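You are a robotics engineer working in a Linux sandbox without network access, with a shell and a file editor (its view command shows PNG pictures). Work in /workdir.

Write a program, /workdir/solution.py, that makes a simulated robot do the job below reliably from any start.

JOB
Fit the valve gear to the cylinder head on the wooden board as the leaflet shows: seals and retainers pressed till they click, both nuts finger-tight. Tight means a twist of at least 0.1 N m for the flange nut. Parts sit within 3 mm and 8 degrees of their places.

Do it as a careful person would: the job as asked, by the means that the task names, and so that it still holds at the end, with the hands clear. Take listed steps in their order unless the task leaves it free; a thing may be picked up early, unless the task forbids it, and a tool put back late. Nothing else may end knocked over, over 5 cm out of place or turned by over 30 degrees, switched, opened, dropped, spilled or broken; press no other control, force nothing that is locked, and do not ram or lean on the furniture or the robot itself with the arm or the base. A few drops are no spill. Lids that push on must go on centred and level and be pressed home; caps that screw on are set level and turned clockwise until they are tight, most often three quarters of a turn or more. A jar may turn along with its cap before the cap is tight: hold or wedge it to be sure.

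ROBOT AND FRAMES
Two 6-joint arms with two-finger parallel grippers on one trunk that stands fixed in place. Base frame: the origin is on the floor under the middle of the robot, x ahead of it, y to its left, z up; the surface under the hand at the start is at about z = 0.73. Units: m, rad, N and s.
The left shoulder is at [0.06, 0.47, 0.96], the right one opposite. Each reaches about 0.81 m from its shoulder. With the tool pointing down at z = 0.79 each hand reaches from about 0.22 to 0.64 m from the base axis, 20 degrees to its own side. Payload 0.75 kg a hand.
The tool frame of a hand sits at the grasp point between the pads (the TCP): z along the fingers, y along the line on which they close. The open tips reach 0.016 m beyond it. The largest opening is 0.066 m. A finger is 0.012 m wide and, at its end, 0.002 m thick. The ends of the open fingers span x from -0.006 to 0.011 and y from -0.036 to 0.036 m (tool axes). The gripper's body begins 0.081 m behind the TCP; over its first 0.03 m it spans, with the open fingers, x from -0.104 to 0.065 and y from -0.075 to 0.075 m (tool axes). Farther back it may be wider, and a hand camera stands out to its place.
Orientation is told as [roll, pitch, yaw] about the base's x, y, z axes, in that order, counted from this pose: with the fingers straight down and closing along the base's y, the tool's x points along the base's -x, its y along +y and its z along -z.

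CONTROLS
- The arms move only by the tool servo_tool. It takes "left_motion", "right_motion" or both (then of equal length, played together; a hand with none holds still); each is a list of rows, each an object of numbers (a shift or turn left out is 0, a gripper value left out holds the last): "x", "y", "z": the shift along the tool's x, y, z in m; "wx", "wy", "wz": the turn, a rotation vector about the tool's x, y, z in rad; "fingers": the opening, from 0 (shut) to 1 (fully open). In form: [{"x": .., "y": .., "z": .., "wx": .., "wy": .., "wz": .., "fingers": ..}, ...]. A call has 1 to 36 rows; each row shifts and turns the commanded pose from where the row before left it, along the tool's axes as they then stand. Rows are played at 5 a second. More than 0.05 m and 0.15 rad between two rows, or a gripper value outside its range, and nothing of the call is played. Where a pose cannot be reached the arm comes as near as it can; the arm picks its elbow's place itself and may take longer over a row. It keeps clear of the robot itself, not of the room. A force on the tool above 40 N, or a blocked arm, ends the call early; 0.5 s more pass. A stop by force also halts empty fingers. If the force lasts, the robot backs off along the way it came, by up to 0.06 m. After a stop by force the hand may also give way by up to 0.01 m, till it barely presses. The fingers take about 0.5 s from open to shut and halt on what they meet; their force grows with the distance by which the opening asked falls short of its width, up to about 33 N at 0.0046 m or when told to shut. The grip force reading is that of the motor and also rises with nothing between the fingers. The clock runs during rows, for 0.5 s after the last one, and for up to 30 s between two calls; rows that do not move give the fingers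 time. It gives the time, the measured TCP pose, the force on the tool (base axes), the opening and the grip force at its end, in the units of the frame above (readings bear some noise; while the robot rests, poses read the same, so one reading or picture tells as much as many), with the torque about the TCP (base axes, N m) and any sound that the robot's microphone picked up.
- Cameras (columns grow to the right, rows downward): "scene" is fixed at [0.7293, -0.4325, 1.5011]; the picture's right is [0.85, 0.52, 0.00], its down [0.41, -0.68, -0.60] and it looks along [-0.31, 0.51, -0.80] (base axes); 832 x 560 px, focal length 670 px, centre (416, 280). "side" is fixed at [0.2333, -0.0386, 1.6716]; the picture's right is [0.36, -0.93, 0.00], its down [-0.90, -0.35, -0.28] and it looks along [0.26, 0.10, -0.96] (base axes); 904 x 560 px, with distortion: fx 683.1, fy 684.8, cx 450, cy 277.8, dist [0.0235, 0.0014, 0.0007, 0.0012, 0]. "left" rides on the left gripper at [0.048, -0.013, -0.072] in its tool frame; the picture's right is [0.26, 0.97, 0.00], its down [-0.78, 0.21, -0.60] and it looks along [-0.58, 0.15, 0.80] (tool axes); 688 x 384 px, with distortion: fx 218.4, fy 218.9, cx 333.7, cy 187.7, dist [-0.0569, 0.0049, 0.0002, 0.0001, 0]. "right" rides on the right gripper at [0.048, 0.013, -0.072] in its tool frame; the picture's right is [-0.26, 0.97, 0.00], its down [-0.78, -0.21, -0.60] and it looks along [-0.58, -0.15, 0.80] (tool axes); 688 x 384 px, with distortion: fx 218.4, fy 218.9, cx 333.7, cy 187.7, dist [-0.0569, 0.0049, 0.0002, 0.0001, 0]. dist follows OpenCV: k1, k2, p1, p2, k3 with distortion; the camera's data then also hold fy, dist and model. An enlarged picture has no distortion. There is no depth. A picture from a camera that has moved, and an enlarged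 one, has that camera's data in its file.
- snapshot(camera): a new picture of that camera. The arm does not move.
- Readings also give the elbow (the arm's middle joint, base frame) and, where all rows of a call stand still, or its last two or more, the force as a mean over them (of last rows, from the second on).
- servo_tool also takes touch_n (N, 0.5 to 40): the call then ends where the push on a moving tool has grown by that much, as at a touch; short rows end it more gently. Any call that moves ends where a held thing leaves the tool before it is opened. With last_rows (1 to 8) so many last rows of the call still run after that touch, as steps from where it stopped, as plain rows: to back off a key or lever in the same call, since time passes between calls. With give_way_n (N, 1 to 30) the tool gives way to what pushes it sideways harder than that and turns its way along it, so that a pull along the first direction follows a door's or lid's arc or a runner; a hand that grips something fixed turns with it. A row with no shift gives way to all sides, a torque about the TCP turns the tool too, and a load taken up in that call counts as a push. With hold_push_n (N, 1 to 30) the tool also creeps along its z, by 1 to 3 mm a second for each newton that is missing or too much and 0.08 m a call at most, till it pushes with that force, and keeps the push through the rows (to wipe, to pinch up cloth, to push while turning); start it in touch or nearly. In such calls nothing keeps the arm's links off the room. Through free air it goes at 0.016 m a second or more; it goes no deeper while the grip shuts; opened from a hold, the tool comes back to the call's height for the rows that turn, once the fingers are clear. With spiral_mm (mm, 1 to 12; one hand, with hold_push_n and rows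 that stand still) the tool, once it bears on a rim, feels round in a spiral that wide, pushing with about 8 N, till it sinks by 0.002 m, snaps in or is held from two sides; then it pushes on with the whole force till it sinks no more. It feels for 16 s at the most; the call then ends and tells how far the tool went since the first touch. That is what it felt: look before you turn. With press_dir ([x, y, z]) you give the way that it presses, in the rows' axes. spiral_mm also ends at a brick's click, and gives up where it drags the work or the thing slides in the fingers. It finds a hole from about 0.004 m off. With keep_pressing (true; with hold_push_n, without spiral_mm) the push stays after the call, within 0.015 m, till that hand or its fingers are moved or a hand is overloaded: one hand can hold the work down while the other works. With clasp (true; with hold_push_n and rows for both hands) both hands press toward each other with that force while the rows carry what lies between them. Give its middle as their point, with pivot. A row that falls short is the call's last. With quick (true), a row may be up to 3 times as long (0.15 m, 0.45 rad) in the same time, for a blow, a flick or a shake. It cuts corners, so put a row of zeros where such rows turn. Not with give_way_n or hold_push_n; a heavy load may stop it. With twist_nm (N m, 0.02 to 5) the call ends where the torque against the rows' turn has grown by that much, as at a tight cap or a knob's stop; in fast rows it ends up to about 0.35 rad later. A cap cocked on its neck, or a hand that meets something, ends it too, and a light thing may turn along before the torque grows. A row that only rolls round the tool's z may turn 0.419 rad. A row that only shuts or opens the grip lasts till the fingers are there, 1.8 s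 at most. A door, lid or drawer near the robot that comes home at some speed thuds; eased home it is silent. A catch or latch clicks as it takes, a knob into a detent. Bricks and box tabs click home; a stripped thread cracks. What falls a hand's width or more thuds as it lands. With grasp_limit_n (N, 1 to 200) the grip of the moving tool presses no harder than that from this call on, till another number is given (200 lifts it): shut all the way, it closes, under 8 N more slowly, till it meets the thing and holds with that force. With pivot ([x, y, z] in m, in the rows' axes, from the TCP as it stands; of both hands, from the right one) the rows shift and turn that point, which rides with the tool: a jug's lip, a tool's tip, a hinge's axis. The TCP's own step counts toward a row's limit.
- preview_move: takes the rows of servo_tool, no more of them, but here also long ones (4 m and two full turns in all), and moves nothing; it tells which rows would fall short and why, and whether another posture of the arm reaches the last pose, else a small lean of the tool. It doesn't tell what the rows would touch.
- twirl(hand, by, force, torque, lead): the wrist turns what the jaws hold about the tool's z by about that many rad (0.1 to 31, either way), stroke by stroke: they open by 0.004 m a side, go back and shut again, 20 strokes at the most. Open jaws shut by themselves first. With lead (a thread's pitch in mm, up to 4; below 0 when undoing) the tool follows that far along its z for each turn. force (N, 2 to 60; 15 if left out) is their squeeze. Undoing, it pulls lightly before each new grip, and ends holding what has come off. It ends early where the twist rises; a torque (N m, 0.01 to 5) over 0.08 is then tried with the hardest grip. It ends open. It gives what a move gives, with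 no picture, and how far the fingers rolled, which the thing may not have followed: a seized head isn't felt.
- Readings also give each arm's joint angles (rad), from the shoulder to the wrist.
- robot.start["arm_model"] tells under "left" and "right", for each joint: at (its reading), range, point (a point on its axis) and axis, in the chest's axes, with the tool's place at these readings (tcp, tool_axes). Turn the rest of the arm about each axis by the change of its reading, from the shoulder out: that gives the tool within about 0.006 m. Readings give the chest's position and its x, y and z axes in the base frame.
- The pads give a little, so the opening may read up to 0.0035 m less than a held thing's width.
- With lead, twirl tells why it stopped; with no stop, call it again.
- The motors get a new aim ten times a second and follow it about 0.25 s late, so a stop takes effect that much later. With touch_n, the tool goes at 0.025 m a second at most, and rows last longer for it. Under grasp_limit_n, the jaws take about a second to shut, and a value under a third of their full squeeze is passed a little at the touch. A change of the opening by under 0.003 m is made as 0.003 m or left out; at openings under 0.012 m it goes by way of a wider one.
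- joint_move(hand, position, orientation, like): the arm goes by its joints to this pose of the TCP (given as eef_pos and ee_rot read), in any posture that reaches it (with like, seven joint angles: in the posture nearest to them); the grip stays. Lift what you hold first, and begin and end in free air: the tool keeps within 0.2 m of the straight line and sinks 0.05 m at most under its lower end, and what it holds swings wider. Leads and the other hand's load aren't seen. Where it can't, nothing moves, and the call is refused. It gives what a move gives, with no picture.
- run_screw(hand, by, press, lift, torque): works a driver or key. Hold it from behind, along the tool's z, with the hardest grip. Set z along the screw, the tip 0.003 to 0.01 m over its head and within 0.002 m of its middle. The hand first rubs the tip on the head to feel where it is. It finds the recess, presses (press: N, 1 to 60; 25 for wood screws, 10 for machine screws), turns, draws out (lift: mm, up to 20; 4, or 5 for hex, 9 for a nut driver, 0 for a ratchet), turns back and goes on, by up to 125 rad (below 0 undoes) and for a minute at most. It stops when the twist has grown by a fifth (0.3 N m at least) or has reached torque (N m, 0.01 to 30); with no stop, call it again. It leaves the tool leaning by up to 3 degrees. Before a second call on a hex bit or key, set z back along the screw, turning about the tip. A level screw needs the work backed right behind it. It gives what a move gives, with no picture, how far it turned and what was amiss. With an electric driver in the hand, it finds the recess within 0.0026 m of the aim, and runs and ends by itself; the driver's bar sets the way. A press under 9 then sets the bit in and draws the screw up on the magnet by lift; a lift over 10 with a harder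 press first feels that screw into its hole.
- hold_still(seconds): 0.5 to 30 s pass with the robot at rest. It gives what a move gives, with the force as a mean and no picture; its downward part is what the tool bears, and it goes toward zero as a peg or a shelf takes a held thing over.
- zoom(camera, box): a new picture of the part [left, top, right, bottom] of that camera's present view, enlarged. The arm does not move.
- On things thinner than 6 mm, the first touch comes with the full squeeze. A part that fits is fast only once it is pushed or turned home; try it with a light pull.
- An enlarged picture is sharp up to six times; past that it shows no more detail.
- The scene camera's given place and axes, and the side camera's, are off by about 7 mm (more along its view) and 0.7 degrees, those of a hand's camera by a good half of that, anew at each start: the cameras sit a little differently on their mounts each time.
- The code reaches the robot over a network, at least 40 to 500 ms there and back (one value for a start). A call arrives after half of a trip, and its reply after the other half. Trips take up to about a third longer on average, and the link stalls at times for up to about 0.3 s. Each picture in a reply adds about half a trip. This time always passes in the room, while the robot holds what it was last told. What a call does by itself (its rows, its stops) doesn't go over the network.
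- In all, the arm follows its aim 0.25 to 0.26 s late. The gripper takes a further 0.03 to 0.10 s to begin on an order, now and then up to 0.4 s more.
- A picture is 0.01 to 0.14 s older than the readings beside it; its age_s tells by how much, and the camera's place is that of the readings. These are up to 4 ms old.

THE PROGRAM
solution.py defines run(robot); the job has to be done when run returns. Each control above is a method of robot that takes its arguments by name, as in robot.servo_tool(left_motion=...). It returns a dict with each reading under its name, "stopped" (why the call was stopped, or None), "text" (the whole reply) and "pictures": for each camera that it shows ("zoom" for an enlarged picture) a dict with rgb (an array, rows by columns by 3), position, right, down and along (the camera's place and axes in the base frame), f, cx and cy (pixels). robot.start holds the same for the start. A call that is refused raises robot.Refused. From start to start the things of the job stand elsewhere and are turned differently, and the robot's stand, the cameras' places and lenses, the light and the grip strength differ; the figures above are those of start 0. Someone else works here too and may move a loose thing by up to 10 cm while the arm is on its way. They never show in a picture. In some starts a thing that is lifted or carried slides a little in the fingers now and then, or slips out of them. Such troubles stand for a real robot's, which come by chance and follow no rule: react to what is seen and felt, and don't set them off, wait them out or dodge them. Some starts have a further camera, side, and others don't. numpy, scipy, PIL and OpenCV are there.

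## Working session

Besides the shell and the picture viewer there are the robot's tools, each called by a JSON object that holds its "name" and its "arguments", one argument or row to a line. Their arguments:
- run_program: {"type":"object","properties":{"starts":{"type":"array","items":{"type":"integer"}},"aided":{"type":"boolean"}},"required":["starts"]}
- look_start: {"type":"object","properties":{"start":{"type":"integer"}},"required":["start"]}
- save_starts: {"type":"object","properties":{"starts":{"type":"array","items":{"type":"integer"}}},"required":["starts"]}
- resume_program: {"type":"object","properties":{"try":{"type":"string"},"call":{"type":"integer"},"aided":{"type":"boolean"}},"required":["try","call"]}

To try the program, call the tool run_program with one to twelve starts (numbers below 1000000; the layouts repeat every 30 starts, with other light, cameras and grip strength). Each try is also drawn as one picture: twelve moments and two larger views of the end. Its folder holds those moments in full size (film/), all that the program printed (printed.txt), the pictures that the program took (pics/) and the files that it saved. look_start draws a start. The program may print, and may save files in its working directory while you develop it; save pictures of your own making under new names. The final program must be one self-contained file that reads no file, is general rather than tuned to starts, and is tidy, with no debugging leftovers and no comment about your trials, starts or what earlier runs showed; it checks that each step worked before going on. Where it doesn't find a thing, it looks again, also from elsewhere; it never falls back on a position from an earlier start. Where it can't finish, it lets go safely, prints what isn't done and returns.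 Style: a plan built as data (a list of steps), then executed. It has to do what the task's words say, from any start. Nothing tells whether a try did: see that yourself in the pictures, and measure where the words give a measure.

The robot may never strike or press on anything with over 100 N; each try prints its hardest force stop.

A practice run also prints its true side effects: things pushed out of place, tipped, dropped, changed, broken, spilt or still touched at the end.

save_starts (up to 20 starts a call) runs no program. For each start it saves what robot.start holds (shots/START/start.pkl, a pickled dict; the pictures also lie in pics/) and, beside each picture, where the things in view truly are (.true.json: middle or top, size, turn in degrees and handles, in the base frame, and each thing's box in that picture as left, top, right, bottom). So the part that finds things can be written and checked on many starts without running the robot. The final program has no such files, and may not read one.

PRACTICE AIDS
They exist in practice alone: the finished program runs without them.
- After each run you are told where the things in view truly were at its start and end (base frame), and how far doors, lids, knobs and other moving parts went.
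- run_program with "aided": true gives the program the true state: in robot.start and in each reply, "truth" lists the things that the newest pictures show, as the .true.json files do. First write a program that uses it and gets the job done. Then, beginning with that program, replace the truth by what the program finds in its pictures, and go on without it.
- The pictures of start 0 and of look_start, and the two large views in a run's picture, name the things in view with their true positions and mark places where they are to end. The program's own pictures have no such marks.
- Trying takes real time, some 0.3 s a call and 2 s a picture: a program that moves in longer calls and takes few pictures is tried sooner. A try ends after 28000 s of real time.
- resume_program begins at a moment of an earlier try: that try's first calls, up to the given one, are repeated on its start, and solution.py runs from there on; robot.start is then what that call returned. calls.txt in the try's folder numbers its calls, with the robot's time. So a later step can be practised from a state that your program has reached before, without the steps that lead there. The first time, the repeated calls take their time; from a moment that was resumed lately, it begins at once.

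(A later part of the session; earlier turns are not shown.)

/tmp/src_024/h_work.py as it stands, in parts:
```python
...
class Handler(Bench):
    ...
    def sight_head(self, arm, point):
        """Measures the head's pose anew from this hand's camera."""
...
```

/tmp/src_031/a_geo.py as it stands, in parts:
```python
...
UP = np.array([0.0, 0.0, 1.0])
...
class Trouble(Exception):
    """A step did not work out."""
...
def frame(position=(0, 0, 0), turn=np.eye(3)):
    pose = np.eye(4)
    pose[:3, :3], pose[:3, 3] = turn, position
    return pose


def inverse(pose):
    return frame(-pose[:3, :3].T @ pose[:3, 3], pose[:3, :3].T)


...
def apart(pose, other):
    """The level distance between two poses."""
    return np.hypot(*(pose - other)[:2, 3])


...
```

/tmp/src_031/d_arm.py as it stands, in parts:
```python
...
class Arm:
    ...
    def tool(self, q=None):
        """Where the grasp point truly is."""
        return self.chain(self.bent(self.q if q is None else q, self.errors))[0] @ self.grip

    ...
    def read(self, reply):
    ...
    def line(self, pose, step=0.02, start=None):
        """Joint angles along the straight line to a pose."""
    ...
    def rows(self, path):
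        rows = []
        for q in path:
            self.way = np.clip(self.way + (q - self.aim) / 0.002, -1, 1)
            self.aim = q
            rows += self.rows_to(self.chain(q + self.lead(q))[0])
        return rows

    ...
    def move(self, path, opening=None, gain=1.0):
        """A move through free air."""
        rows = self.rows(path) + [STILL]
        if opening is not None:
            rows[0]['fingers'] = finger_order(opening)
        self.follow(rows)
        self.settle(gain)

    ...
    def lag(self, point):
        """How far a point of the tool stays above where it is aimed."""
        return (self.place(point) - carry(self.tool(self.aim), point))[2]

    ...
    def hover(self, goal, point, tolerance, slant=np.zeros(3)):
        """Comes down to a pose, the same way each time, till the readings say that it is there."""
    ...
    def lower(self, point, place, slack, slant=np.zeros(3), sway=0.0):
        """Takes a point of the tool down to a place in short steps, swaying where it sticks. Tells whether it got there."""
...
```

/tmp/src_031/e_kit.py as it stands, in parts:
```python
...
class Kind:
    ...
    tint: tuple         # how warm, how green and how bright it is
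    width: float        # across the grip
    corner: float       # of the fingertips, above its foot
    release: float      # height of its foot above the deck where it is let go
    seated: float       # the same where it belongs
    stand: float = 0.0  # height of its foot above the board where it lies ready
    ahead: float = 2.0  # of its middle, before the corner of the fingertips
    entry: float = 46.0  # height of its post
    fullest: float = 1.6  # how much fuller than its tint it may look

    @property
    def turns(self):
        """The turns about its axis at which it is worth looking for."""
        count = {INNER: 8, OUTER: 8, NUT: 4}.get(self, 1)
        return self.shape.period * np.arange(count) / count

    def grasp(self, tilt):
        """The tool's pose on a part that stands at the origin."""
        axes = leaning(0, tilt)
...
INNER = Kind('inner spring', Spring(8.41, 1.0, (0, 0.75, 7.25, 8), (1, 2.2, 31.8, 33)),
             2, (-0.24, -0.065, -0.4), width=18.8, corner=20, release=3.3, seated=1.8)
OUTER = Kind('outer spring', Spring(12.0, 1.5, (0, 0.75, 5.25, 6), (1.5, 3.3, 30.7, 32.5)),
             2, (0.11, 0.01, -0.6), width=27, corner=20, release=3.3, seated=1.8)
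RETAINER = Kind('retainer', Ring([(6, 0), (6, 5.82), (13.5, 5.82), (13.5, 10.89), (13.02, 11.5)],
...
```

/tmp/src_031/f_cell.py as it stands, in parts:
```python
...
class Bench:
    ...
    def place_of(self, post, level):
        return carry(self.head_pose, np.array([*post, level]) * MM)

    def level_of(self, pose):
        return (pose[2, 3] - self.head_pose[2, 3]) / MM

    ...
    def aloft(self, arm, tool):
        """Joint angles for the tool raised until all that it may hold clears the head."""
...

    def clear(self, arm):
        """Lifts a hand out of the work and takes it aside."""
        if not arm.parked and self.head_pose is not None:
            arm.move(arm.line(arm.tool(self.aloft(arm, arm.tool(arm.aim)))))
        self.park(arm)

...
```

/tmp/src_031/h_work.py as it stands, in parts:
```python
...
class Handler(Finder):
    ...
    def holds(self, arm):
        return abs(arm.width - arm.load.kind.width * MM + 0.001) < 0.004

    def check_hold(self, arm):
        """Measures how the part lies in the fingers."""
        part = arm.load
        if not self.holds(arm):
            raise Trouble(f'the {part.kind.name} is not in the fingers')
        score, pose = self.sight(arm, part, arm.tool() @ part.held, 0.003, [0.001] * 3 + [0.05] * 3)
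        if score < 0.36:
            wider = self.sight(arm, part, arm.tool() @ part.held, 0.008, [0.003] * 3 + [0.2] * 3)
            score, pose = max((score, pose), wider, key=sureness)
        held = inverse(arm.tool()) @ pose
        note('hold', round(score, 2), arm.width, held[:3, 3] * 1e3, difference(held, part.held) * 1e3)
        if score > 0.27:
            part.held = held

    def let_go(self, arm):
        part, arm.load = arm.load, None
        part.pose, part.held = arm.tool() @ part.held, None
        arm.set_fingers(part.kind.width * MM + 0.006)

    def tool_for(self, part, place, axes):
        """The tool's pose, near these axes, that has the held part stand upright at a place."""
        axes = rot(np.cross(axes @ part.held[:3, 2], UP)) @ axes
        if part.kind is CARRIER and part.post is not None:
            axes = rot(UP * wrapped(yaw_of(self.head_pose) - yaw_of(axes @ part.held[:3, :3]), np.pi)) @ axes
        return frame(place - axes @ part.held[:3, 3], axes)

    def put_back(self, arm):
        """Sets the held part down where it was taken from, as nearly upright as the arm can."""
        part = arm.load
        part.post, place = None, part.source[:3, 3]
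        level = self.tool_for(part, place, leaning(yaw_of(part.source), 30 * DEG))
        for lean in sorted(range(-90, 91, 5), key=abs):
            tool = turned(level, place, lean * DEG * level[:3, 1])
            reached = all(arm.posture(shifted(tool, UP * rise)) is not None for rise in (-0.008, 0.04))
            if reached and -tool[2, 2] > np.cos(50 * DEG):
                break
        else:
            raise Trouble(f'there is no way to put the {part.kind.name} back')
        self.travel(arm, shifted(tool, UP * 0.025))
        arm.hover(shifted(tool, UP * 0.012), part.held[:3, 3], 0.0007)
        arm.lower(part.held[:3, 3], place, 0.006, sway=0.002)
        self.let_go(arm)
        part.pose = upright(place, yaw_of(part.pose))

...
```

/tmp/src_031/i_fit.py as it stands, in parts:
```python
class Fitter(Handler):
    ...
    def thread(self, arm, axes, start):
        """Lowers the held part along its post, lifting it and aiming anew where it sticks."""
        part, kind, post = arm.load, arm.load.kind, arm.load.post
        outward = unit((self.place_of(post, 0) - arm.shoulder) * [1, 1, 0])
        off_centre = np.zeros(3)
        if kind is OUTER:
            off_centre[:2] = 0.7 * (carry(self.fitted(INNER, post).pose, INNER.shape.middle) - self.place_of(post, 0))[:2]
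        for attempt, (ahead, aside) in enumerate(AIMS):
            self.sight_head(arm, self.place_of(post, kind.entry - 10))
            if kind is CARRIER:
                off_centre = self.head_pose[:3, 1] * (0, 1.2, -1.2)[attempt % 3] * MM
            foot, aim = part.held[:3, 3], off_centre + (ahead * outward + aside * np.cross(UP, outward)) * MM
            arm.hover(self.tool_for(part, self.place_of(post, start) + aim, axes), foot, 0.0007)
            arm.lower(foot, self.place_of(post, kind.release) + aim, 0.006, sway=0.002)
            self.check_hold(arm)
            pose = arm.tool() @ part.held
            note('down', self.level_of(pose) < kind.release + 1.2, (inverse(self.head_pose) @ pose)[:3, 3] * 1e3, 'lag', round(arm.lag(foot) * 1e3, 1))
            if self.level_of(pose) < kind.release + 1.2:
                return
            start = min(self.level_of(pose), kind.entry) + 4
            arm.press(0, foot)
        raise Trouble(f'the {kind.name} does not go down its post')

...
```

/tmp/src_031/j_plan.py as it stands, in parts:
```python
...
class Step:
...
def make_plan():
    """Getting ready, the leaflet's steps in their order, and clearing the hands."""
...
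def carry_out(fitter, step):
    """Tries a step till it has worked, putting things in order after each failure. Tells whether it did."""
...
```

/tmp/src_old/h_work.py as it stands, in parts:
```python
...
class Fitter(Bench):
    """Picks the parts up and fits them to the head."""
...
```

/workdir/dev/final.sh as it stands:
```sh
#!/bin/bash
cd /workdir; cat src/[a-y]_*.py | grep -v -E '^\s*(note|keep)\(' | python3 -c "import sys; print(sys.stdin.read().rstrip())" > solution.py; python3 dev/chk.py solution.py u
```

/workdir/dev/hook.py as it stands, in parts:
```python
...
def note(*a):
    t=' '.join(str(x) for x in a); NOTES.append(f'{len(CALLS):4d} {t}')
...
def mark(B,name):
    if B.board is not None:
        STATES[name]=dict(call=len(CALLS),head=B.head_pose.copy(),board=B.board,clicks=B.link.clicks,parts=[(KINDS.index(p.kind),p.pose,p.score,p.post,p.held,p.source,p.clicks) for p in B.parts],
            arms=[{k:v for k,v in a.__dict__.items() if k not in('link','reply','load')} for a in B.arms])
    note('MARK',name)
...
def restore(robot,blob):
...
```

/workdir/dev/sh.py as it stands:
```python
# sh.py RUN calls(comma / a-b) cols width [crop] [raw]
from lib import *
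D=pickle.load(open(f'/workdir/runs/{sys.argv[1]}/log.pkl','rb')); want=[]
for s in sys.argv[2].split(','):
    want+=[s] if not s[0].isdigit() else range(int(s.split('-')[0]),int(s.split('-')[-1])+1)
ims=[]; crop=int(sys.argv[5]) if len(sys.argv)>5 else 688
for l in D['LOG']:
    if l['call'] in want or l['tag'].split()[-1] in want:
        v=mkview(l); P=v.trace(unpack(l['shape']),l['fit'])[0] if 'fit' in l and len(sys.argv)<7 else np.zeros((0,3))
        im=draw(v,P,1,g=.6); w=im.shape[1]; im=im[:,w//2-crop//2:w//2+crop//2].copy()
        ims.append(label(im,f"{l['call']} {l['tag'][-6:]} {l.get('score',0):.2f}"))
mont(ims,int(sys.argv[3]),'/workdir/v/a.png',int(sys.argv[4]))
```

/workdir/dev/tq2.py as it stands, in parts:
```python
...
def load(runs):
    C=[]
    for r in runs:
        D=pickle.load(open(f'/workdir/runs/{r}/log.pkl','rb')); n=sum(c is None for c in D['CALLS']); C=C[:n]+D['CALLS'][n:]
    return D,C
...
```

View /workdir/v/a.png

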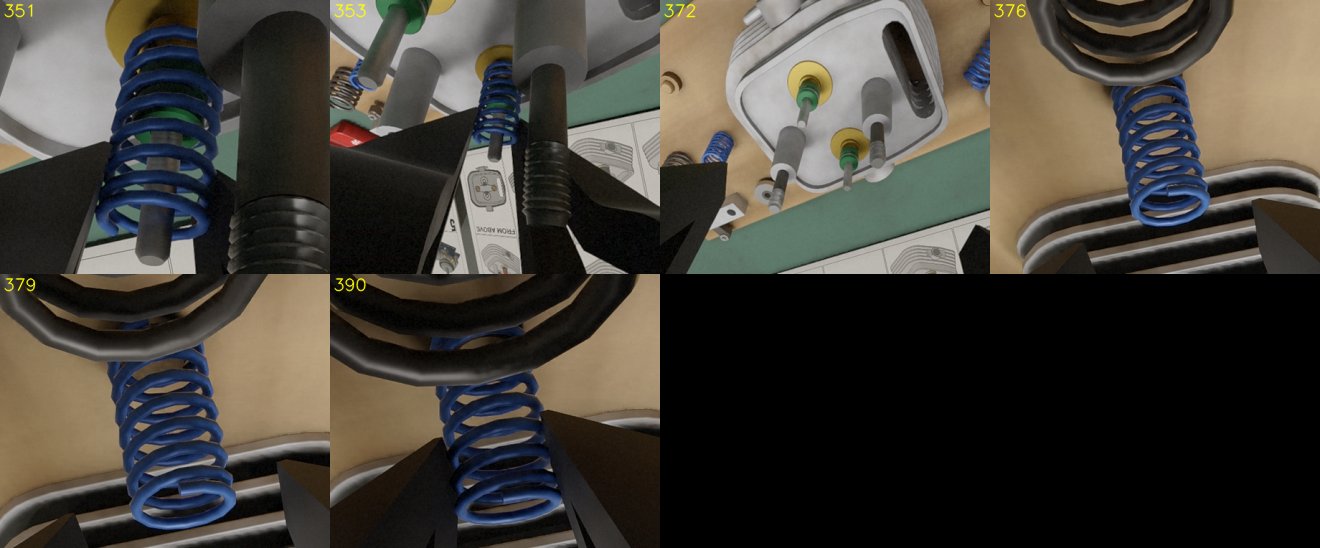

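```bash
cd /workdir/dev && cat > t54.py <<'EOF'
import glob,re
for f in sorted(glob.glob('/workdir/runs/0[23][0-9]_start*/notes.txt')):
    if f.split('/')[-2][:3]<'025': continue
    step=None; rows={}
    for n in open(f):
        p=n.split()
        if len(p)<2: continue
        if p[1]=='MARK': step=' '.join(p[4:7])
        elif p[1]=='down' and 'spring' in step and 'seat' not in step:
            x,y,z=map(float,n.split('[')[1].split(']')[0].split()); rows.setdefault(step,[]).append('(%.1f,%.1f)z%.1f'%(x-24*(1 if x>0 else -1),y,z))
        elif p[1]=='STOP': rows.setdefault(step,[]).append('STOP')
    for k,v in rows.items():
        if len(v)>1: print(f.split('/')[-2],k[:5],k[-1],' '.join(v))
EOF
python3 t54.py; cat t45.py
```

```text
025_start10 inner 2 (0.0,1.0)z16.3 (-1.5,1.0)z22.1 (-0.3,-0.6)z3.4
025_start10 outer 1 (1.5,-0.5)z35.9 (0.4,-1.1)z35.5 (1.7,-0.8)z35.6 (0.3,-0.6)z36.3 (-1.0,1.3)z2.6
025_start10 outer 2 (-0.2,1.6)z35.3 (0.8,-0.3)z35.7 (-1.3,-0.7)z3.2
025_start11 inner 2 (0.2,1.0)z4.9 (-0.5,0.1)z1.7
025_start11 outer 1 (1.5,-0.4)z35.1 (1.0,-0.4)z35.5 (-0.9,0.8)z2.7
025_start13 outer 1 (-0.6,0.5)z36.3 (-2.1,0.3)z35.4 (-1.3,0.7)z36.1 (-1.0,0.2)z35.6 (-0.2,-1.0)z3.8
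025_start13 outer 2 (-0.1,-1.4)z35.7 (-0.3,-0.1)z36.0 (-1.0,-0.8)z36.0 (0.0,-0.4)z35.8 (-0.2,-0.1)z36.2 (-0.8,0.1)z35.8 (1.3,-0.0)z2.8
025_start4 inner 2 (-0.8,1.0)z16.5 (-0.1,1.1)z22.1 (-1.3,-1.2)z2.8
025_start6 outer 1 (1.2,-0.8)z35.5 (-0.8,1.6)z1.5
025_start7 inner 2 (-0.6,2.0)z21.9 (-0.8,0.2)z2.0
025_start8 inner 2 (0.5,1.1)z15.8 (-0.9,-0.1)z4.1
025_start8 outer 1 (0.6,-0.4)z35.6 (0.0,-1.0)z36.0 (-2.0,-0.1)z2.9
025_start8 outer 2 STOP (0.6,0.1)z2.8
025_start9 inner 1 (1.2,-0.7)z22.3 (0.6,-1.3)z15.9 (-0.8,-0.6)z4.0
025_start9 inner 2 (1.0,0.2)z16.2 (-0.4,-1.0)z22.4 (2.6,0.6)z21.6 (-1.1,-1.1)z2.7
025_start9 outer 2 (0.1,0.8)z37.3 (-0.8,-0.8)z3.1
028_start13 inner 2 (-0.8,0.7)z21.9 (-1.1,-0.4)z2.4
028_start14 inner 2 (0.4,1.4)z16.1 (-0.3,-0.5)z1.9
028_start15 outer 2 (0.5,1.0)z35.6 (0.3,0.4)z35.5 (-1.5,-0.9)z2.3
028_start16 inner 1 (1.7,-0.5)z21.7 (1.1,-0.7)z16.3 (1.4,-0.4)z16.3 (-0.6,0.3)z3.2
028_start17 inner 1 (1.0,-0.6)z16.6 STOP (0.1,0.7)z3.2
028_start17 inner 2 (4.3,-0.7)z24.0 (-0.9,-0.3)z21.0 (0.9,-0.6)z3.5
028_start17 outer 2 (0.7,1.1)z35.9 (0.8,-0.2)z35.7 (1.5,0.2)z35.6 (0.1,0.1)z36.0 (0.8,2.0)z35.4 (1.9,-0.3)z36.1 (2.0,1.5)z35.8 (0.2,-1.1)z2.8
028_start19 outer 2 (-0.9,0.0)z35.9 (-1.7,-1.1)z4.0
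028_start20 inner 1 (0.0,-0.9)z22.1 (-1.0,0.4)z16.0 (0.3,-1.7)z22.0 (-0.9,0.6)z16.5 (-1.1,1.6)z2.9
028_start20 outer 1 (0.8,-1.3)z35.1 (0.0,-0.4)z35.1 (0.1,-0.1)z1.1
028_start21 inner 1 (-0.5,-0.5)z22.2 (-0.9,0.5)z3.4
028_start21 inner 2 (0.0,0.7)z16.2 (-0.7,-0.7)z4.1
028_start21 outer 1 (1.0,-0.2)z35.5 (1.3,-0.4)z35.5 (-0.5,-0.1)z3.3
028_start22 inner 2 (0.8,0.8)z4.9 (-0.8,-1.1)z3.0
028_start22 outer 2 (0.1,0.9)z35.7 (0.7,-0.2)z35.6 (1.1,0.3)z35.6 (-2.2,-2.0)z1.9
029_start13 inner 2 (0.3,1.1)z15.9 (-0.4,-1.0)z3.1
029_start22 outer 1 (1.1,-1.9)z35.2 (-1.8,1.3)z2.2
029_start23 outer 1 (1.1,-0.8)z35.3 (-1.3,-0.2)z35.7 (1.3,-0.7)z35.4 (-0.3,-0.5)z35.5 (0.2,-0.1)z35.5 (-1.1,-2.0)z35.9 (-1.3,-1.0)z2.1
029_start23 outer 2 (1.5,-0.3)z35.5 (0.8,-0.1)z35.5 (0.2,-1.9)z3.7
029_start25 inner 1 (-0.6,0.4)z4.6 (-0.1,-0.4)z4.7 (-0.5,-0.9)z5.2 (-0.9,-0.0)z4.9 (0.0,-0.8)z1.6
029_start26 outer 1 (0.2,-0.8)z35.9 (-1.5,0.7)z2.0
029_start26 outer 2 (1.3,0.8)z36.3 (1.9,1.2)z13.2 (-0.7,0.4)z3.9
029_start27 inner 2 (-0.4,2.2)z23.9 (-0.5,-0.4)z3.4
029_start27 outer 1 (-0.2,-0.7)z35.8 (0.4,-0.8)z35.4 (0.1,-0.5)z2.9
030_start23 inner 1 (-0.9,-1.6)z22.0 (-1.1,0.3)z2.9
030_start23 inner 2 (-0.9,0.8)z16.2 (1.4,2.5)z22.4 (-0.3,0.0)z4.0
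030_start23 outer 1 (2.5,-0.7)z35.5 (0.5,-0.3)z35.6 (-2.3,-0.5)z2.1
from lib import *
np.set_printoptions(precision=1)
r,side,a,b=sys.argv[1],sys.argv[2],int(sys.argv[3]),int(sys.argv[4])
D=pickle.load(open(f'/workdir/runs/{r}/log.pkl','rb'))
st=[s for s in D['STATES'].values() if s['call']<=a][-1]
class L: start=D['start']
arm=Arm(L,side); arm.__dict__.update([d for d in st['arms'] if d['name']==side][0])
hp=st['head']; held=None
logs={l['call']:l for l in D['LOG']}
for i in range(st['call'],b):
    n,kw,rep=D['CALLS'][i]
    if n=='servo_tool' and side+'_motion' in kw: arm.read(rep)
    l=logs.get(i+1)
    if l and l['tag']=='head': hp=upright(l['fit'][:3,3],yaw_of(l['fit']))
    elif l and 'fit' in l: held=inverse(arm.tool())@l['fit']
    if i+1>=a:
        if n=='servo_tool' and side+'_motion' in kw:
            p=inverse(hp)@arm.tool()@held
            print(i+1,len(kw[side+'_motion']),'foot',p[:3,3]*1e3,'tip',carry(inverse(hp)@arm.tool(),TIP)*1e3,'q',(arm.q*1e3).round().astype(int),rep[side+'_contact_force'],rep[side+'_grip_width'],rep['stopped'] or '')
        elif l: print(i+1,l['tag'],round(l.get('score',0),2))
```

```bash
cd /workdir/dev && python3 t45.py 028_start17 left 316 333 | sed 's/q \[[^]]*\]//' | cut -c1-150; python3 sh.py 028_start17 323-325 2 600 500
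```

```text
316 1 foot [25.4  0.8 26.8] tip [24.6  1.  46.4]  [6.1, -3.8, 4.3] 0.0172 
317 1 foot [24.   0.2 22.3] tip [23.3  0.4 41.9]  [-6.6, 4.4, 2.5] 0.0172 
318 1 foot [24.3 -0.2 19.6] tip [23.6  0.  39.2]  [-1.1, 0.0, 3.6] 0.0172 
319 1 foot [24.7 -0.7 16.8] tip [23.9 -0.5 36.4]  [3.0, -2.9, 5.0] 0.0172 
320 1 foot [25.4 -1.3 16.4] tip [24.5 -0.9 36. ]  [10.8, -8.2, 11.6] 0.0172 
321 5 foot [25.3 -1.4 16.4] tip [24.5 -1.1 36. ]  [5.0, -2.9, 10.0] 0.0172 
322 5 foot [25.7 -1.3 16.3] tip [24.9 -1.  35.9]  [-2.9, 2.8, 6.3] 0.0172 
323 inner spring 0.6
324 4 foot [25.3 -1.  16.3] tip [25.3 -1.5 35.6]  [-23.4, 18.1, 4.0] 0.0172 
325 head 0.66
326 8 foot [22.7  1.6 12.7] tip [22.5  1.3 32. ]  [-16.9, 13.8, -0.6] 0.0172 stopped in row 4 (left hand): the force on the tool passed its limit at 4
327 2 foot [22.9  0.7 14.2] tip [22.8  0.5 33.5]  [-16.1, 13.1, -0.8] 0.0172 
328 4 foot [22.6  1.3  6.8] tip [22.3  1.1 26.1]  [3.4, -2.2, 3.8] 0.0172 
329 24 foot [ -5.2 113.6 -40. ] tip [ -5.7 113.2 -20.8]  [-1.5, 1.7, 4.2] 0.0172 
330 7 foot [ -1.7 112.3 -44.3] tip [ -2.3 112.  -25.1]  [-9.6, 8.0, 4.0] 0.0172 
331 7 foot [ -4.1 111.7 -41.7] tip [ -4.7 111.4 -22.5]  [-0.1, 0.6, 3.2] 0.0172 
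332 7 foot [ -4.5 112.4 -43.7] tip [ -5.  112.  -24.4]  [-4.1, 3.2, 3.7] 0.0172 
333 7 foot [ -3.3 112.2 -43.2] tip [ -3.8 111.9 -24. ]  [-8.0, 7.8, 3.6] 0.0172 
```

View /workdir/v/a.png

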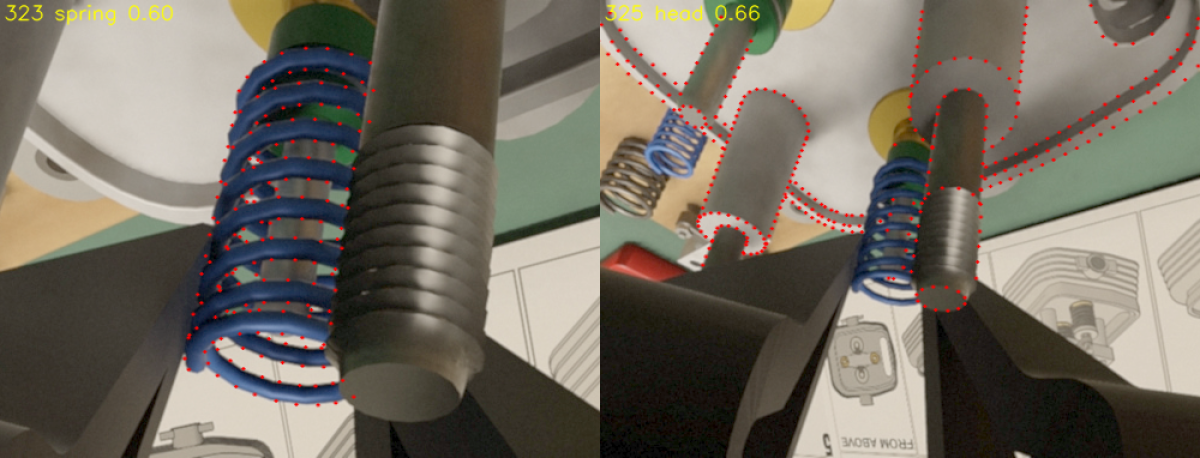

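```bash
cd /workdir/dev && cat > t55.py <<'EOF'
from lib import *
np.set_printoptions(precision=0)
for run in sorted(glob.glob('/workdir/runs/02[89]_start*')):
    D=pickle.load(open(run+'/log.pkl','rb')); marks=sorted((s['call'],k) for k,s in D['STATES'].items()); out=[]
    for i,c in enumerate(D['CALLS']):
        if c and c[0]=='servo_tool':
            side='left' if 'left_motion' in c[1] else 'right'; f=np.array(c[2][side+'_contact_force'])
            out.append((np.linalg.norm(f),i+1,side[0],[k for m,k in marks if m<=i][-1].split()[0],len(c[1][side+'_motion']),c[2][side+'_joint angles'][3]))
    out.sort(reverse=True)
    print(run[-11:],' | '.join('%.0fN c%d %s s%s r%d e%.2f'%o for o in out[:4]))
EOF
python3 t55.py; for r in 028_start17 029_start13 028_start20 029_start25 028_start16 029_start27; do echo $r $(awk '/MARK 7 /,/MARK 9 /' ../runs/$r/notes.txt | grep " down " | tr -d '[]' | awk '{printf "%s:z%s ", $1,$6}'); done
cat > /workdir/solution.py <<'EOF'
def run(robot):
    side = 'left' if 0.015 < robot.start['left_grip_width'] < 0.02 else 'right'
    robot.servo_tool(**{side + '_motion': [{'fingers': 0.37}] + [{'x': 0.0}] * 6})
    print(side)
EOF
```

```text
028_start17 323:z16.6 383:z3.2 423:z24. 436:z21. 448:z3.5
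029_start13 304:z1.9 343:z15.9 353:z3.1
028_start20 322:z22.1 338:z16. 351:z22. 365:z16.5 377:z2.9 419:z3.5
029_start25 304:z4.6 313:z4.7 319:z5.2 326:z4.9 339:z1.6 379:z3.
028_start16 355:z21.7 365:z16.3 378:z16.3 390:z3.2 429:z2.3
029_start27 334:z1.9 397:z23.9 416:z3.4Traceback (most recent call last):
  File "/workdir/dev/t55.py", line 8, in <module>
    out.append((np.linalg.norm(f),i+1,side[0],[k for m,k in marks if m<=i][-1].split()[0],len(c[1][side+'_motion']),c[2][side+'_joint angles'][3]))
                                              ~~~~~~~~~~~~~~~~~~~~~~~~~~~~^^^^
IndexError: list index out of range
```

```bash
cd /workdir/dev && sed -i 's/\[k for m,k in marks if m<=i\]\[-1\]/(["-"]+[k for m,k in marks if m<=i])[-1]/' t55.py && python3 t55.py
```

```text
028_start13 31N c1415 r s15 r13 e0.84 | 30N c1526 r s15 r3 e0.82 | 30N c1409 r s15 r14 e0.85 | 29N c1515 r s15 r3 e1.02
028_start14 30N c5 l s- r18 e0.61 | 28N c1188 r s15 r3 e0.60 | 27N c901 l s14 r3 e0.83 | 27N c1219 r s15 r3 e0.59
028_start15 32N c562 r s12 r4 e0.83 | 32N c5 l s- r18 e0.62 | 31N c1222 r s15 r3 e0.63 | 30N c1190 r s15 r3 e0.61
028_start16 31N c117 l s3 r4 e0.84 | 31N c265 r s6 r29 e0.60 | 29N c978 l s14 r3 e0.79 | 29N c1172 r s15 r13 e0.85
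028_start17 30N c5 l s- r18 e0.62 | 30N c324 l s7 r4 e0.73 | 29N c7 l s- r3 e0.72 | 29N c1009 l s14 r14 e1.09
028_start18 34N c1233 r s15 r3 e0.74 | 33N c1234 r s15 r3 e0.47 | 32N c1266 r s15 r3 e0.74 | 32N c1155 r s15 r13 e0.89
028_start19 30N c1176 r s15 r3 e0.62 | 28N c5 l s- r17 e0.67 | 28N c1157 r s15 r3 e1.10 | 28N c1187 r s15 r3 e0.96
028_start20 33N c1355 r s15 r3 e0.55 | 32N c1388 r s15 r3 e0.52 | 30N c625 r s12 r15 e0.68 | 29N c289 r s6 r2 e0.80
028_start21 34N c1097 r s15 r14 e0.85 | 31N c1167 r s15 r3 e0.69 | 31N c1116 r s15 r14 e0.85 | 30N c1187 r s15 r3 e0.93
028_start22 31N c555 l s11 r7 e0.74 | 31N c1192 r s15 r13 e0.85 | 30N c1263 r s15 r20 e0.62 | 30N c1249 r s15 r3 e1.01
029_start13 31N c1059 r s15 r13 e0.84 | 30N c958 r s15 r13 e0.84 | 29N c1170 r s15 r3 e0.93 | 29N c1178 r s15 r3 e0.88
029_start22 32N c977 r s15 r24 e0.57 | 31N c1160 r s15 r13 e0.87 | 31N c1236 r s15 r3 e0.68 | 31N c515 l s11 r4 e0.73
029_start23 35N c1280 r s15 r3 e0.73 | 32N c994 r s15 r24 e0.61 | 32N c671 r s13 r4 e0.64 | 31N c1259 r s15 r3 e0.96
029_start25 30N c1170 r s15 r3 e0.75 | 29N c336 l s7 r1 e0.90 | 28N c5 l s- r18 e0.78 | 28N c120 l s4 r4 e0.48
029_start26 29N c608 r s13 r4 e0.69 | 29N c1223 r s15 r3 e0.96 | 28N c904 l s14 r3 e1.00 | 28N c1051 r s15 r13 e0.92
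029_start27 31N c1318 r s15 r3 e0.97 | 31N c1319 r s15 r3 e0.85 | 30N c1240 r s15 r13 e1.02 | 30N c1179 r s15 r13 e0.98
```

{"name": "resume_program", "arguments": {
  "try": "028_start17",
  "call": 323
}}

```text
start 17: the program ran to its end; ended at 579 s after 1 calls; force stops 0; side effects: none; picture: runs/032_start17/film.png
truly, at the start (base frame, m): spring seat middle [0.479, 0.127, 0.752], turned -90.0 degrees; inner valve spring middle [0.536, 0.127, 0.759], turned -90.0 degrees; outer valve spring middle [0.536, 0.18, 0.759], turned -90.0 degrees; spring seat middle [0.479, -0.097, 0.752], turned -90.0 degrees; inner valve spring middle [0.536, -0.097, 0.759], turned -90.0 degrees; outer valve spring middle [0.536, -0.15, 0.759], turned -90.0 degrees; rocker carrier middle [0.595, -0.168, 0.751], turned -90.0 degrees; stem seal middle [0.479, 0.175, 0.748], turned -90.0 degrees; spring retainer middle [0.597, 0.123, 0.748], turned -90.0 degrees; flange nut middle [0.479, 0.22, 0.748], turned -90.0 degrees; stem seal middle [0.479, -0.145, 0.748], turned -90.0 degrees; spring retainer middle [0.597, -0.093, 0.748], turned -90.0 degrees; flange nut middle [0.479, -0.19, 0.748], turned -90.0 degrees; float bowl middle [0.482, -0.27, 0.752], turned -90.0 degrees; lapped cylinder head middle [0.541, 0.016, 0.806], turned -90.0 degrees; jet baffle middle [0.467, -0.34, 0.735], turned -90.0 degrees
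truly, at the end (base frame, m): spring seat middle [0.564, 0.015, 0.8], turned -42.0 degrees; inner valve spring middle [0.564, 0.015, 0.817], turned -123.0 degrees; outer valve spring middle [0.536, 0.18, 0.759], turned -90.0 degrees; spring seat middle [0.515, 0.014, 0.8], turned 179.0 degrees; inner valve spring middle [0.536, -0.097, 0.759], turned -90.0 degrees; outer valve spring middle [0.536, -0.15, 0.759], turned -90.0 degrees; rocker carrier middle [0.595, -0.168, 0.751], turned -90.0 degrees; stem seal middle [0.563, 0.015, 0.814], turned -167.0 degrees; spring retainer middle [0.597, 0.123, 0.748], turned -90.0 degrees; flange nut middle [0.479, 0.22, 0.748], turned -90.0 degrees; stem seal middle [0.515, 0.015, 0.814], turned -35.0 degrees; spring retainer middle [0.597, -0.093, 0.748], turned -90.0 degrees; flange nut middle [0.479, -0.19, 0.748], turned -90.0 degrees; lapped cylinder head middle [0.541, 0.016, 0.806], turned -90.0 degrees; parts board middle [0.539, 0.015, 0.742], turned -90.0 degrees; leaflet middle [0.786, 0.007, 0.863], turned -91.0 degrees
left
```

{"name": "resume_program", "arguments": {
  "try": "031_start29",
  "call": 351
}}

```text
start 29: the program ran to its end; ended at 697 s after 1 calls; force stops 0; side effects: none; picture: runs/033_start29/film.png
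truly, at the start (base frame, m): spring seat middle [0.479, 0.127, 0.752], turned -90.0 degrees; inner valve spring middle [0.536, 0.127, 0.759], turned -90.0 degrees; outer valve spring middle [0.536, 0.18, 0.759], turned -90.0 degrees; spring seat middle [0.479, -0.097, 0.752], turned -90.0 degrees; inner valve spring middle [0.536, -0.097, 0.759], turned -90.0 degrees; outer valve spring middle [0.536, -0.15, 0.759], turned -90.0 degrees; rocker carrier middle [0.595, -0.168, 0.751], turned -90.0 degrees; stem seal middle [0.479, 0.175, 0.748], turned -90.0 degrees; spring retainer middle [0.597, 0.123, 0.748], turned -90.0 degrees; flange nut middle [0.479, 0.22, 0.748], turned -90.0 degrees; stem seal middle [0.479, -0.145, 0.748], turned -90.0 degrees; spring retainer middle [0.597, -0.093, 0.748], turned -90.0 degrees; flange nut middle [0.479, -0.19, 0.748], turned -90.0 degrees; float bowl middle [0.482, -0.27, 0.752], turned -90.0 degrees; lapped cylinder head middle [0.54, 0.016, 0.806], turned -90.0 degrees; jet baffle middle [0.467, -0.34, 0.735], turned -90.0 degrees
truly, at the end (base frame, m): spring seat middle [0.562, 0.015, 0.8], turned -48.0 degrees; inner valve spring middle [0.562, 0.015, 0.817], turned -90.0 degrees; outer valve spring middle [0.536, 0.18, 0.759], turned -90.0 degrees; spring seat middle [0.514, 0.014, 0.8], turned -121.0 degrees; inner valve spring middle [0.536, -0.097, 0.759], turned -90.0 degrees; outer valve spring middle [0.536, -0.15, 0.759], turned -90.0 degrees; rocker carrier middle [0.595, -0.168, 0.751], turned -90.0 degrees; stem seal middle [0.562, 0.015, 0.814], turned -170.0 degrees; spring retainer middle [0.597, 0.123, 0.748], turned -90.0 degrees; flange nut middle [0.479, 0.22, 0.748], turned -90.0 degrees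; stem seal middle [0.514, 0.015, 0.814], turned -31.0 degrees; spring retainer middle [0.597, -0.093, 0.748], turned -90.0 degrees; flange nut middle [0.479, -0.19, 0.748], turned -90.0 degrees; lapped cylinder head middle [0.54, 0.016, 0.806], turned -90.0 degrees; parts board middle [0.539, 0.015, 0.742], turned -90.0 degrees; leaflet middle [0.822, 0.009, 0.863], turned -91.0 degrees
left
```

{"name": "resume_program", "arguments": {
  "try": "029_start25",
  "call": 304
}}

```text
start 25: the program ran to its end; ended at 612 s after 1 calls; force stops 0; side effects: none; picture: runs/034_start25/film.png
truly, at the start (base frame, m): spring seat middle [0.479, 0.127, 0.752], turned -90.0 degrees; inner valve spring middle [0.536, 0.127, 0.759], turned -90.0 degrees; outer valve spring middle [0.536, 0.18, 0.759], turned -90.0 degrees; spring seat middle [0.479, -0.097, 0.752], turned -90.0 degrees; inner valve spring middle [0.536, -0.097, 0.759], turned -90.0 degrees; outer valve spring middle [0.536, -0.15, 0.759], turned -90.0 degrees; rocker carrier middle [0.595, -0.168, 0.751], turned -90.0 degrees; stem seal middle [0.479, 0.175, 0.748], turned -90.0 degrees; spring retainer middle [0.597, 0.123, 0.748], turned -90.0 degrees; flange nut middle [0.479, 0.22, 0.748], turned -90.0 degrees; stem seal middle [0.479, -0.145, 0.748], turned -90.0 degrees; spring retainer middle [0.597, -0.093, 0.748], turned -90.0 degrees; flange nut middle [0.479, -0.19, 0.748], turned -90.0 degrees; lapped cylinder head middle [0.541, 0.016, 0.806], turned -90.0 degrees; float bowl middle [0.482, -0.27, 0.752], turned -90.0 degrees; parts board middle [0.539, 0.015, 0.742], turned -90.0 degrees
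truly, at the end (base frame, m): spring seat middle [0.562, 0.015, 0.8], turned -143.0 degrees; inner valve spring middle [0.562, 0.015, 0.817], turned -124.0 degrees; outer valve spring middle [0.536, 0.18, 0.759], turned -90.0 degrees; spring seat middle [0.514, 0.015, 0.8], turned -131.0 degrees; inner valve spring middle [0.536, -0.097, 0.759], turned -90.0 degrees; outer valve spring middle [0.536, -0.15, 0.759], turned -90.0 degrees; rocker carrier middle [0.595, -0.168, 0.751], turned -90.0 degrees; stem seal middle [0.563, 0.015, 0.814], turned -173.0 degrees; spring retainer middle [0.597, 0.123, 0.748], turned -90.0 degrees; flange nut middle [0.479, 0.22, 0.748], turned -90.0 degrees; stem seal middle [0.515, 0.015, 0.814], turned -49.0 degrees; spring retainer middle [0.597, -0.093, 0.748], turned -90.0 degrees; flange nut middle [0.479, -0.19, 0.748], turned -90.0 degrees; lapped cylinder head middle [0.54, 0.016, 0.806], turned -90.0 degrees; parts board middle [0.539, 0.015, 0.742], turned -90.0 degrees; leaflet middle [0.761, 0.007, 0.863], turned -95.0 degrees
left
```

{"name": "resume_program", "arguments": {
  "try": "028_start20",
  "call": 322
}}

```text
start 20: the program ran to its end; ended at 550 s after 1 calls; force stops 0; side effects: gear inner0 is still touched; picture: runs/035_start20/film.png
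truly, at the start (base frame, m): spring seat middle [0.479, 0.127, 0.752], turned -90.0 degrees; inner valve spring middle [0.536, 0.127, 0.759], turned -90.0 degrees; outer valve spring middle [0.536, 0.18, 0.759], turned -90.0 degrees; spring seat middle [0.479, -0.097, 0.752], turned -90.0 degrees; inner valve spring middle [0.536, -0.097, 0.759], turned -90.0 degrees; outer valve spring middle [0.536, -0.15, 0.759], turned -90.0 degrees; rocker carrier middle [0.595, -0.168, 0.751], turned -90.0 degrees; stem seal middle [0.479, 0.175, 0.748], turned -90.0 degrees; spring retainer middle [0.597, 0.123, 0.748], turned -90.0 degrees; flange nut middle [0.479, 0.22, 0.748], turned -90.0 degrees; stem seal middle [0.479, -0.145, 0.748], turned -90.0 degrees; spring retainer middle [0.597, -0.093, 0.748], turned -90.0 degrees; flange nut middle [0.479, -0.19, 0.748], turned -90.0 degrees; float bowl middle [0.482, -0.27, 0.752], turned -90.0 degrees; lapped cylinder head middle [0.541, 0.016, 0.806], turned -90.0 degrees; jet baffle middle [0.467, -0.34, 0.735], turned -90.0 degrees
truly, at the end (base frame, m): spring seat middle [0.562, 0.015, 0.8], turned -48.0 degrees; inner valve spring middle [0.563, 0.011, 0.836], turned -87.0 degrees; outer valve spring middle [0.536, 0.18, 0.759], turned -90.0 degrees; spring seat middle [0.514, 0.015, 0.8], turned -95.0 degrees; inner valve spring middle [0.536, -0.097, 0.759], turned -90.0 degrees; outer valve spring middle [0.536, -0.15, 0.759], turned -90.0 degrees; rocker carrier middle [0.595, -0.168, 0.751], turned -90.0 degrees; stem seal middle [0.563, 0.015, 0.814], turned -172.0 degrees; spring retainer middle [0.597, 0.123, 0.748], turned -90.0 degrees; flange nut middle [0.479, 0.22, 0.748], turned -90.0 degrees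; stem seal middle [0.515, 0.015, 0.814], turned -38.0 degrees; spring retainer middle [0.597, -0.093, 0.748], turned -90.0 degrees; flange nut middle [0.479, -0.19, 0.748], turned -90.0 degrees; lapped cylinder head middle [0.54, 0.016, 0.806], turned -90.0 degrees; parts board middle [0.539, 0.015, 0.742], turned -90.0 degrees; leaflet middle [0.801, 0.014, 0.863], turned -90.0 degrees
left
```

```bash
cd /workdir && python3 - <<'EOF'
def sub(f,a,b):
    s=open(f).read(); assert s.count(a)==1,(f,a,s.count(a)); open(f,'w').write(s.replace(a,b))
sub('src/e_kit.py','''    fullest: float = 1.6  # how much fuller than its tint it may look
''','''    fullest: float = 1.6  # how much fuller than its tint it may look
    slide: float = 1.2  # how far above its release it may stick and still slide home by itself
''')
sub('src/e_kit.py','width=18.8, corner=20, release=3.3, seated=1.8)','width=18.8, corner=20, release=3.3, seated=1.8, slide=15)')
sub('src/e_kit.py','width=27, corner=20, release=3.3, seated=1.8)','width=27, corner=20, release=3.3, seated=1.8, slide=15)')
sub('src/i_fit.py','''            pose = arm.tool() @ part.held
            note('down', self.level_of(pose) < kind.release + 1.2, (inverse(self.head_pose) @ pose)[:3, 3] * 1e3, 'lag', round(arm.lag(foot) * 1e3, 1))
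            if self.level_of(pose) < kind.release + 1.2:
                return
            start = min(self.level_of(pose), kind.entry) + 4
''','''            note('down', self.is_threaded(arm), (inverse(self.head_pose) @ arm.tool() @ part.held)[:3, 3] * 1e3, 'lag', round(arm.lag(foot) * 1e3, 1))
            if self.is_threaded(arm):
                return
            start = min(self.level_of(arm.tool() @ part.held), kind.entry) + 4
''')
sub('src/h_work.py','''    def let_go(self, arm):
''','''    def is_threaded(self, arm):
        """Whether the held part is so far down its post that it may be let go."""
        part, pose = arm.load, arm.tool() @ arm.load.held
        return (part.post is not None and self.level_of(pose) < part.kind.release + part.kind.slide
                and apart(pose, frame(self.place_of(part.post, 0))) < 0.008)

    def let_go(self, arm):
''')
sub('src/h_work.py','''        part.post, place = None, part.source[:3, 3]
        level =''','''        self.lift(arm)
        part.post, place = None, part.source[:3, 3]
        self.check_hold(arm)
        level =''')
sub('src/h_work.py','''                if not self.holds(arm):
                    part = arm.load
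''','''                if not self.holds(arm) or self.is_threaded(arm):
                    part = arm.load
''')
sub('src/f_cell.py','''    def clear(self, arm):
        """Lifts a hand out of the work and takes it aside."""
        if not arm.parked and self.head_pose is not None:
            arm.move(arm.line(arm.tool(self.aloft(arm, arm.tool(arm.aim)))))
''','''    def lift(self, arm):
        arm.move(arm.line(arm.tool(self.aloft(arm, arm.tool(arm.aim)))))

    def clear(self, arm):
        """Lifts a hand out of the work and takes it aside."""
        if not arm.parked and self.head_pose is not None:
            self.lift(arm)
''')
EOF
dev/final.sh; sed -n '/def put_back/,/def lookouts/p;/def recover/,$p' src/h_work.py; grep -n "z13\|13.2" runs/029_start26/notes.txt | grep down; cp solution.py /tmp/final_next.py
```

```text
unused globals ['run']
unused attrs ['field', 'run', 'misfits']
    def put_back(self, arm):
        """Sets the held part down where it was taken from, as nearly upright as the arm can."""
        part = arm.load
        self.lift(arm)
        part.post, place = None, part.source[:3, 3]
        self.check_hold(arm)
        level = self.tool_for(part, place, leaning(yaw_of(part.source), 30 * DEG))
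        for lean in sorted(range(-90, 91, 5), key=abs):
            tool = turned(level, place, lean * DEG * level[:3, 1])
            reached = all(arm.posture(shifted(tool, UP * rise)) is not None for rise in (-0.008, 0.04))
            if reached and -tool[2, 2] > np.cos(50 * DEG):
                break
        else:
            raise Trouble(f'there is no way to put the {part.kind.name} back')
        self.travel(arm, shifted(tool, UP * 0.025))
        arm.hover(shifted(tool, UP * 0.012), part.held[:3, 3], 0.0007)
        arm.lower(part.held[:3, 3], place, 0.006, sway=0.002)
        self.let_go(arm)
        part.pose = upright(place, yaw_of(part.pose))

    def lookouts(self, part):
    def recover(self):
        """Empties the hands, takes them out of the work and makes sure of the head."""
        for arm in self.arms:
            if arm.load is not None:
                arm.set_fingers(0)
                if not self.holds(arm) or self.is_threaded(arm):
                    part = arm.load
                    self.let_go(arm)
                    if part.post is None:
                        self.parts.remove(part)
            elif not arm.parked:
                arm.set_fingers(arm.width + 0.008)
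            if not arm.parked:
                arm.press(0, TIP)
            if arm.load is not None:
                self.put_back(arm)
        if self.board is not None:
            before = self.head_pose
            self.find_head()
            if apart(before, self.head_pose) > 0.015:  # its board may have taken the loose parts along
                self.parts = [part for part in self.parts if part.post is not None]


228: 447 down False [-22.1   1.2  13.2] lag 6.9
```

```bash
cd /workdir && python3 - <<'EOF'
def sub(f,a,b):
    s=open(f).read(); assert s.count(a)==1,(f,a,s.count(a)); open(f,'w').write(s.replace(a,b))
sub('src/h_work.py','''        part = arm.load
        self.lift(arm)
        part.post, place = None, part.source[:3, 3]
        self.check_hold(arm)
''','''        self.lift(arm)
        self.check_hold(arm)
        part = arm.load
        part.post, place = None, part.source[:3, 3]
''')
EOF
dev/final.sh; cp solution.py /tmp/final_next.py
cat > dev/e20.py <<'EOF'
FAKE=[None]
_thread=Fitter.thread
def thread(self,arm,axes,start):
    mode,FAKE[0]=FAKE[0],None
    if mode is None: return _thread(self,arm,axes,start)
    part=arm.load; kind=part.kind; foot=part.held[:3,3]
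    self.sight_head(arm,self.place_of(part.post,kind.entry-10))
    arm.hover(self.tool_for(part,self.place_of(part.post,start),axes),foot,0.0007)
    arm.lower(foot,self.place_of(part.post,max(kind.entry-8,kind.release+3) if mode=='high' else kind.release+kind.slide-1.2),0.006,sway=0.002)
    note('FAKE',mode,self.level_of(arm.tool()@part.held),self.is_threaded(arm))
    raise Trouble('fake '+mode)
Fitter.thread=thread
def run(robot):
    B=restore(robot,BLOB); first=int(STATE.split()[0])
    try:
        for i,step in list(enumerate(make_plan()))[first:-1]:
            mark(B,f'{i} {step.title}')
            FAKE[0]='high' if i%2 or i==14 else 'deep'
            if i==15: FAKE[0]='deep'
            if i>=14: step=Step(step.title,step.actions[:1],step.arguments)
            if not carry_out(B,step):
                note('GAVE UP'); print('GAVE UP'); break
        else: note('DONE'); print('DONE')
        carry_out(B,make_plan()[-1])
    except Exception: note(traceback.format_exc()); print(traceback.format_exc()[-600:])
    finally:
        pickle.dump(dict(LOG=LOG,CALLS=CALLS,STATES=STATES,NOTES=NOTES,start=B.link.start),open('log.pkl','wb')); open('notes.txt','w').write('\n'.join(NOTES))
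EOF
python3 dev/rs.py 029_start26 3 e20
```

```text
unused globals ['run']
unused attrs ['field', 'run', 'misfits']
3 fit spring seat 1 of 2 call 56
```

{"name": "resume_program", "arguments": {
  "try": "029_start26",
  "call": 56
}}

```text
start 26: the program ran to its end; ended at 863 s after 383 calls; force stops 0; side effects: none; picture: runs/036_start26/film.png
truly, at the start (base frame, m): spring seat middle [0.479, 0.127, 0.752], turned -90.0 degrees; inner valve spring middle [0.536, 0.127, 0.759], turned -90.0 degrees; outer valve spring middle [0.536, 0.18, 0.759], turned -90.0 degrees; spring seat middle [0.479, -0.097, 0.752], turned -90.0 degrees; inner valve spring middle [0.536, -0.097, 0.759], turned -90.0 degrees; outer valve spring middle [0.536, -0.15, 0.759], turned -90.0 degrees; rocker carrier middle [0.595, -0.168, 0.751], turned -90.0 degrees; stem seal middle [0.479, 0.175, 0.748], turned -90.0 degrees; spring retainer middle [0.597, 0.123, 0.748], turned -90.0 degrees; flange nut middle [0.479, 0.22, 0.748], turned -90.0 degrees; stem seal middle [0.479, -0.145, 0.748], turned -90.0 degrees; spring retainer middle [0.597, -0.093, 0.748], turned -90.0 degrees; flange nut middle [0.479, -0.19, 0.748], turned -90.0 degrees; lapped cylinder head middle [0.541, 0.016, 0.806], turned -90.0 degrees; parts board middle [0.539, 0.015, 0.742], turned -90.0 degrees; float bowl middle [0.482, -0.27, 0.752], turned -90.0 degrees
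truly, at the end (base frame, m): spring seat middle [0.51, 0.178, 0.744], turned -149.0 degrees; inner valve spring middle [0.536, 0.127, 0.759], turned -90.0 degrees; outer valve spring middle [0.537, 0.18, 0.759], turned -90.0 degrees; spring seat middle [0.563, 0.015, 0.8], turned -139.0 degrees; inner valve spring middle [0.536, -0.097, 0.759], turned -90.0 degrees; outer valve spring middle [0.536, -0.15, 0.759], turned -90.0 degrees; rocker carrier middle [0.595, -0.168, 0.751], turned -90.0 degrees; stem seal middle [0.479, 0.175, 0.748], turned -90.0 degrees; spring retainer middle [0.597, 0.123, 0.748], turned -90.0 degrees; flange nut middle [0.479, 0.22, 0.748], turned -90.0 degrees; stem seal middle [0.479, -0.145, 0.748], turned -90.0 degrees; spring retainer middle [0.597, -0.093, 0.748], turned -90.0 degrees; flange nut middle [0.479, -0.19, 0.748], turned -90.0 degrees; jet baffle middle [0.467, -0.34, 0.735], turned -90.0 degrees; float bowl middle [0.482, -0.27, 0.752], turned -90.0 degrees; bowl nut middle [0.527, -0.335, 0.737], turned -90.0 degrees
fit spring seat 1 of 2: fake high
fit spring seat 1 of 2: the left arm was stopped: stopped in row 11 (left hand): the held thing left the tool; the commanded pose is now the measured one
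fit spring seat 1 of 2: the hand did not get down to the spring seat
fit spring seat 2 of 2: the hand did not get down to the spring seat
fit spring seat 2 of 2: the hand did not get down to the spring seat
fit spring seat 2 of 2: the hand did not get down to the spring seat
fit spring seat 2 of 2: the hand did not get down to the spring seat
fit spring seat 2 of 2: the hand did not get down to the spring seat
fit spring seat 2 of 2: the spring seat is not where it was seen
GAVE UP
```

```bash
cd /workdir && cp /tmp/final_next.py solution.py && ls runs | tail -1 && grep -E "MARK|FAKE|TROUBLE|STOP| down |on post|GAVE|Error" runs/$(ls runs | tail -1)/notes.txt | cut -c1-105
```

```text
036_start26
  56 MARK 3 fit spring seat 1 of 2
 105 FAKE high 36.059982839532154 False
 105 TROUBLE fake high
 110 STOP stopped in row 11 (left hand): the held thing left the tool; the commanded pose is now the meas
 110 TROUBLE the left arm was stopped: stopped in row 11 (left hand): the held thing left the tool; the c
 139 TROUBLE the hand did not get down to the spring seat
 185 down False [23.7  1.  17.6] lag 0.2
 195 down True [23.8  0.2  8.8] lag -1.1
 199 on post 0.0 [24.  0.  0.] [0. 0.]
 202 on post 0.62 [23.6 -0.2  0.1] [ 19.  -24.1]
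 202 MARK 4 fit spring seat 2 of 2
 217 TROUBLE the hand did not get down to the spring seat
 245 TROUBLE the hand did not get down to the spring seat
 273 TROUBLE the hand did not get down to the spring seat
 333 TROUBLE the hand did not get down to the spring seat
 389 TROUBLE the hand did not get down to the spring seat
 437 TROUBLE the spring seat is not where it was seen
 437 GAVE UP
```

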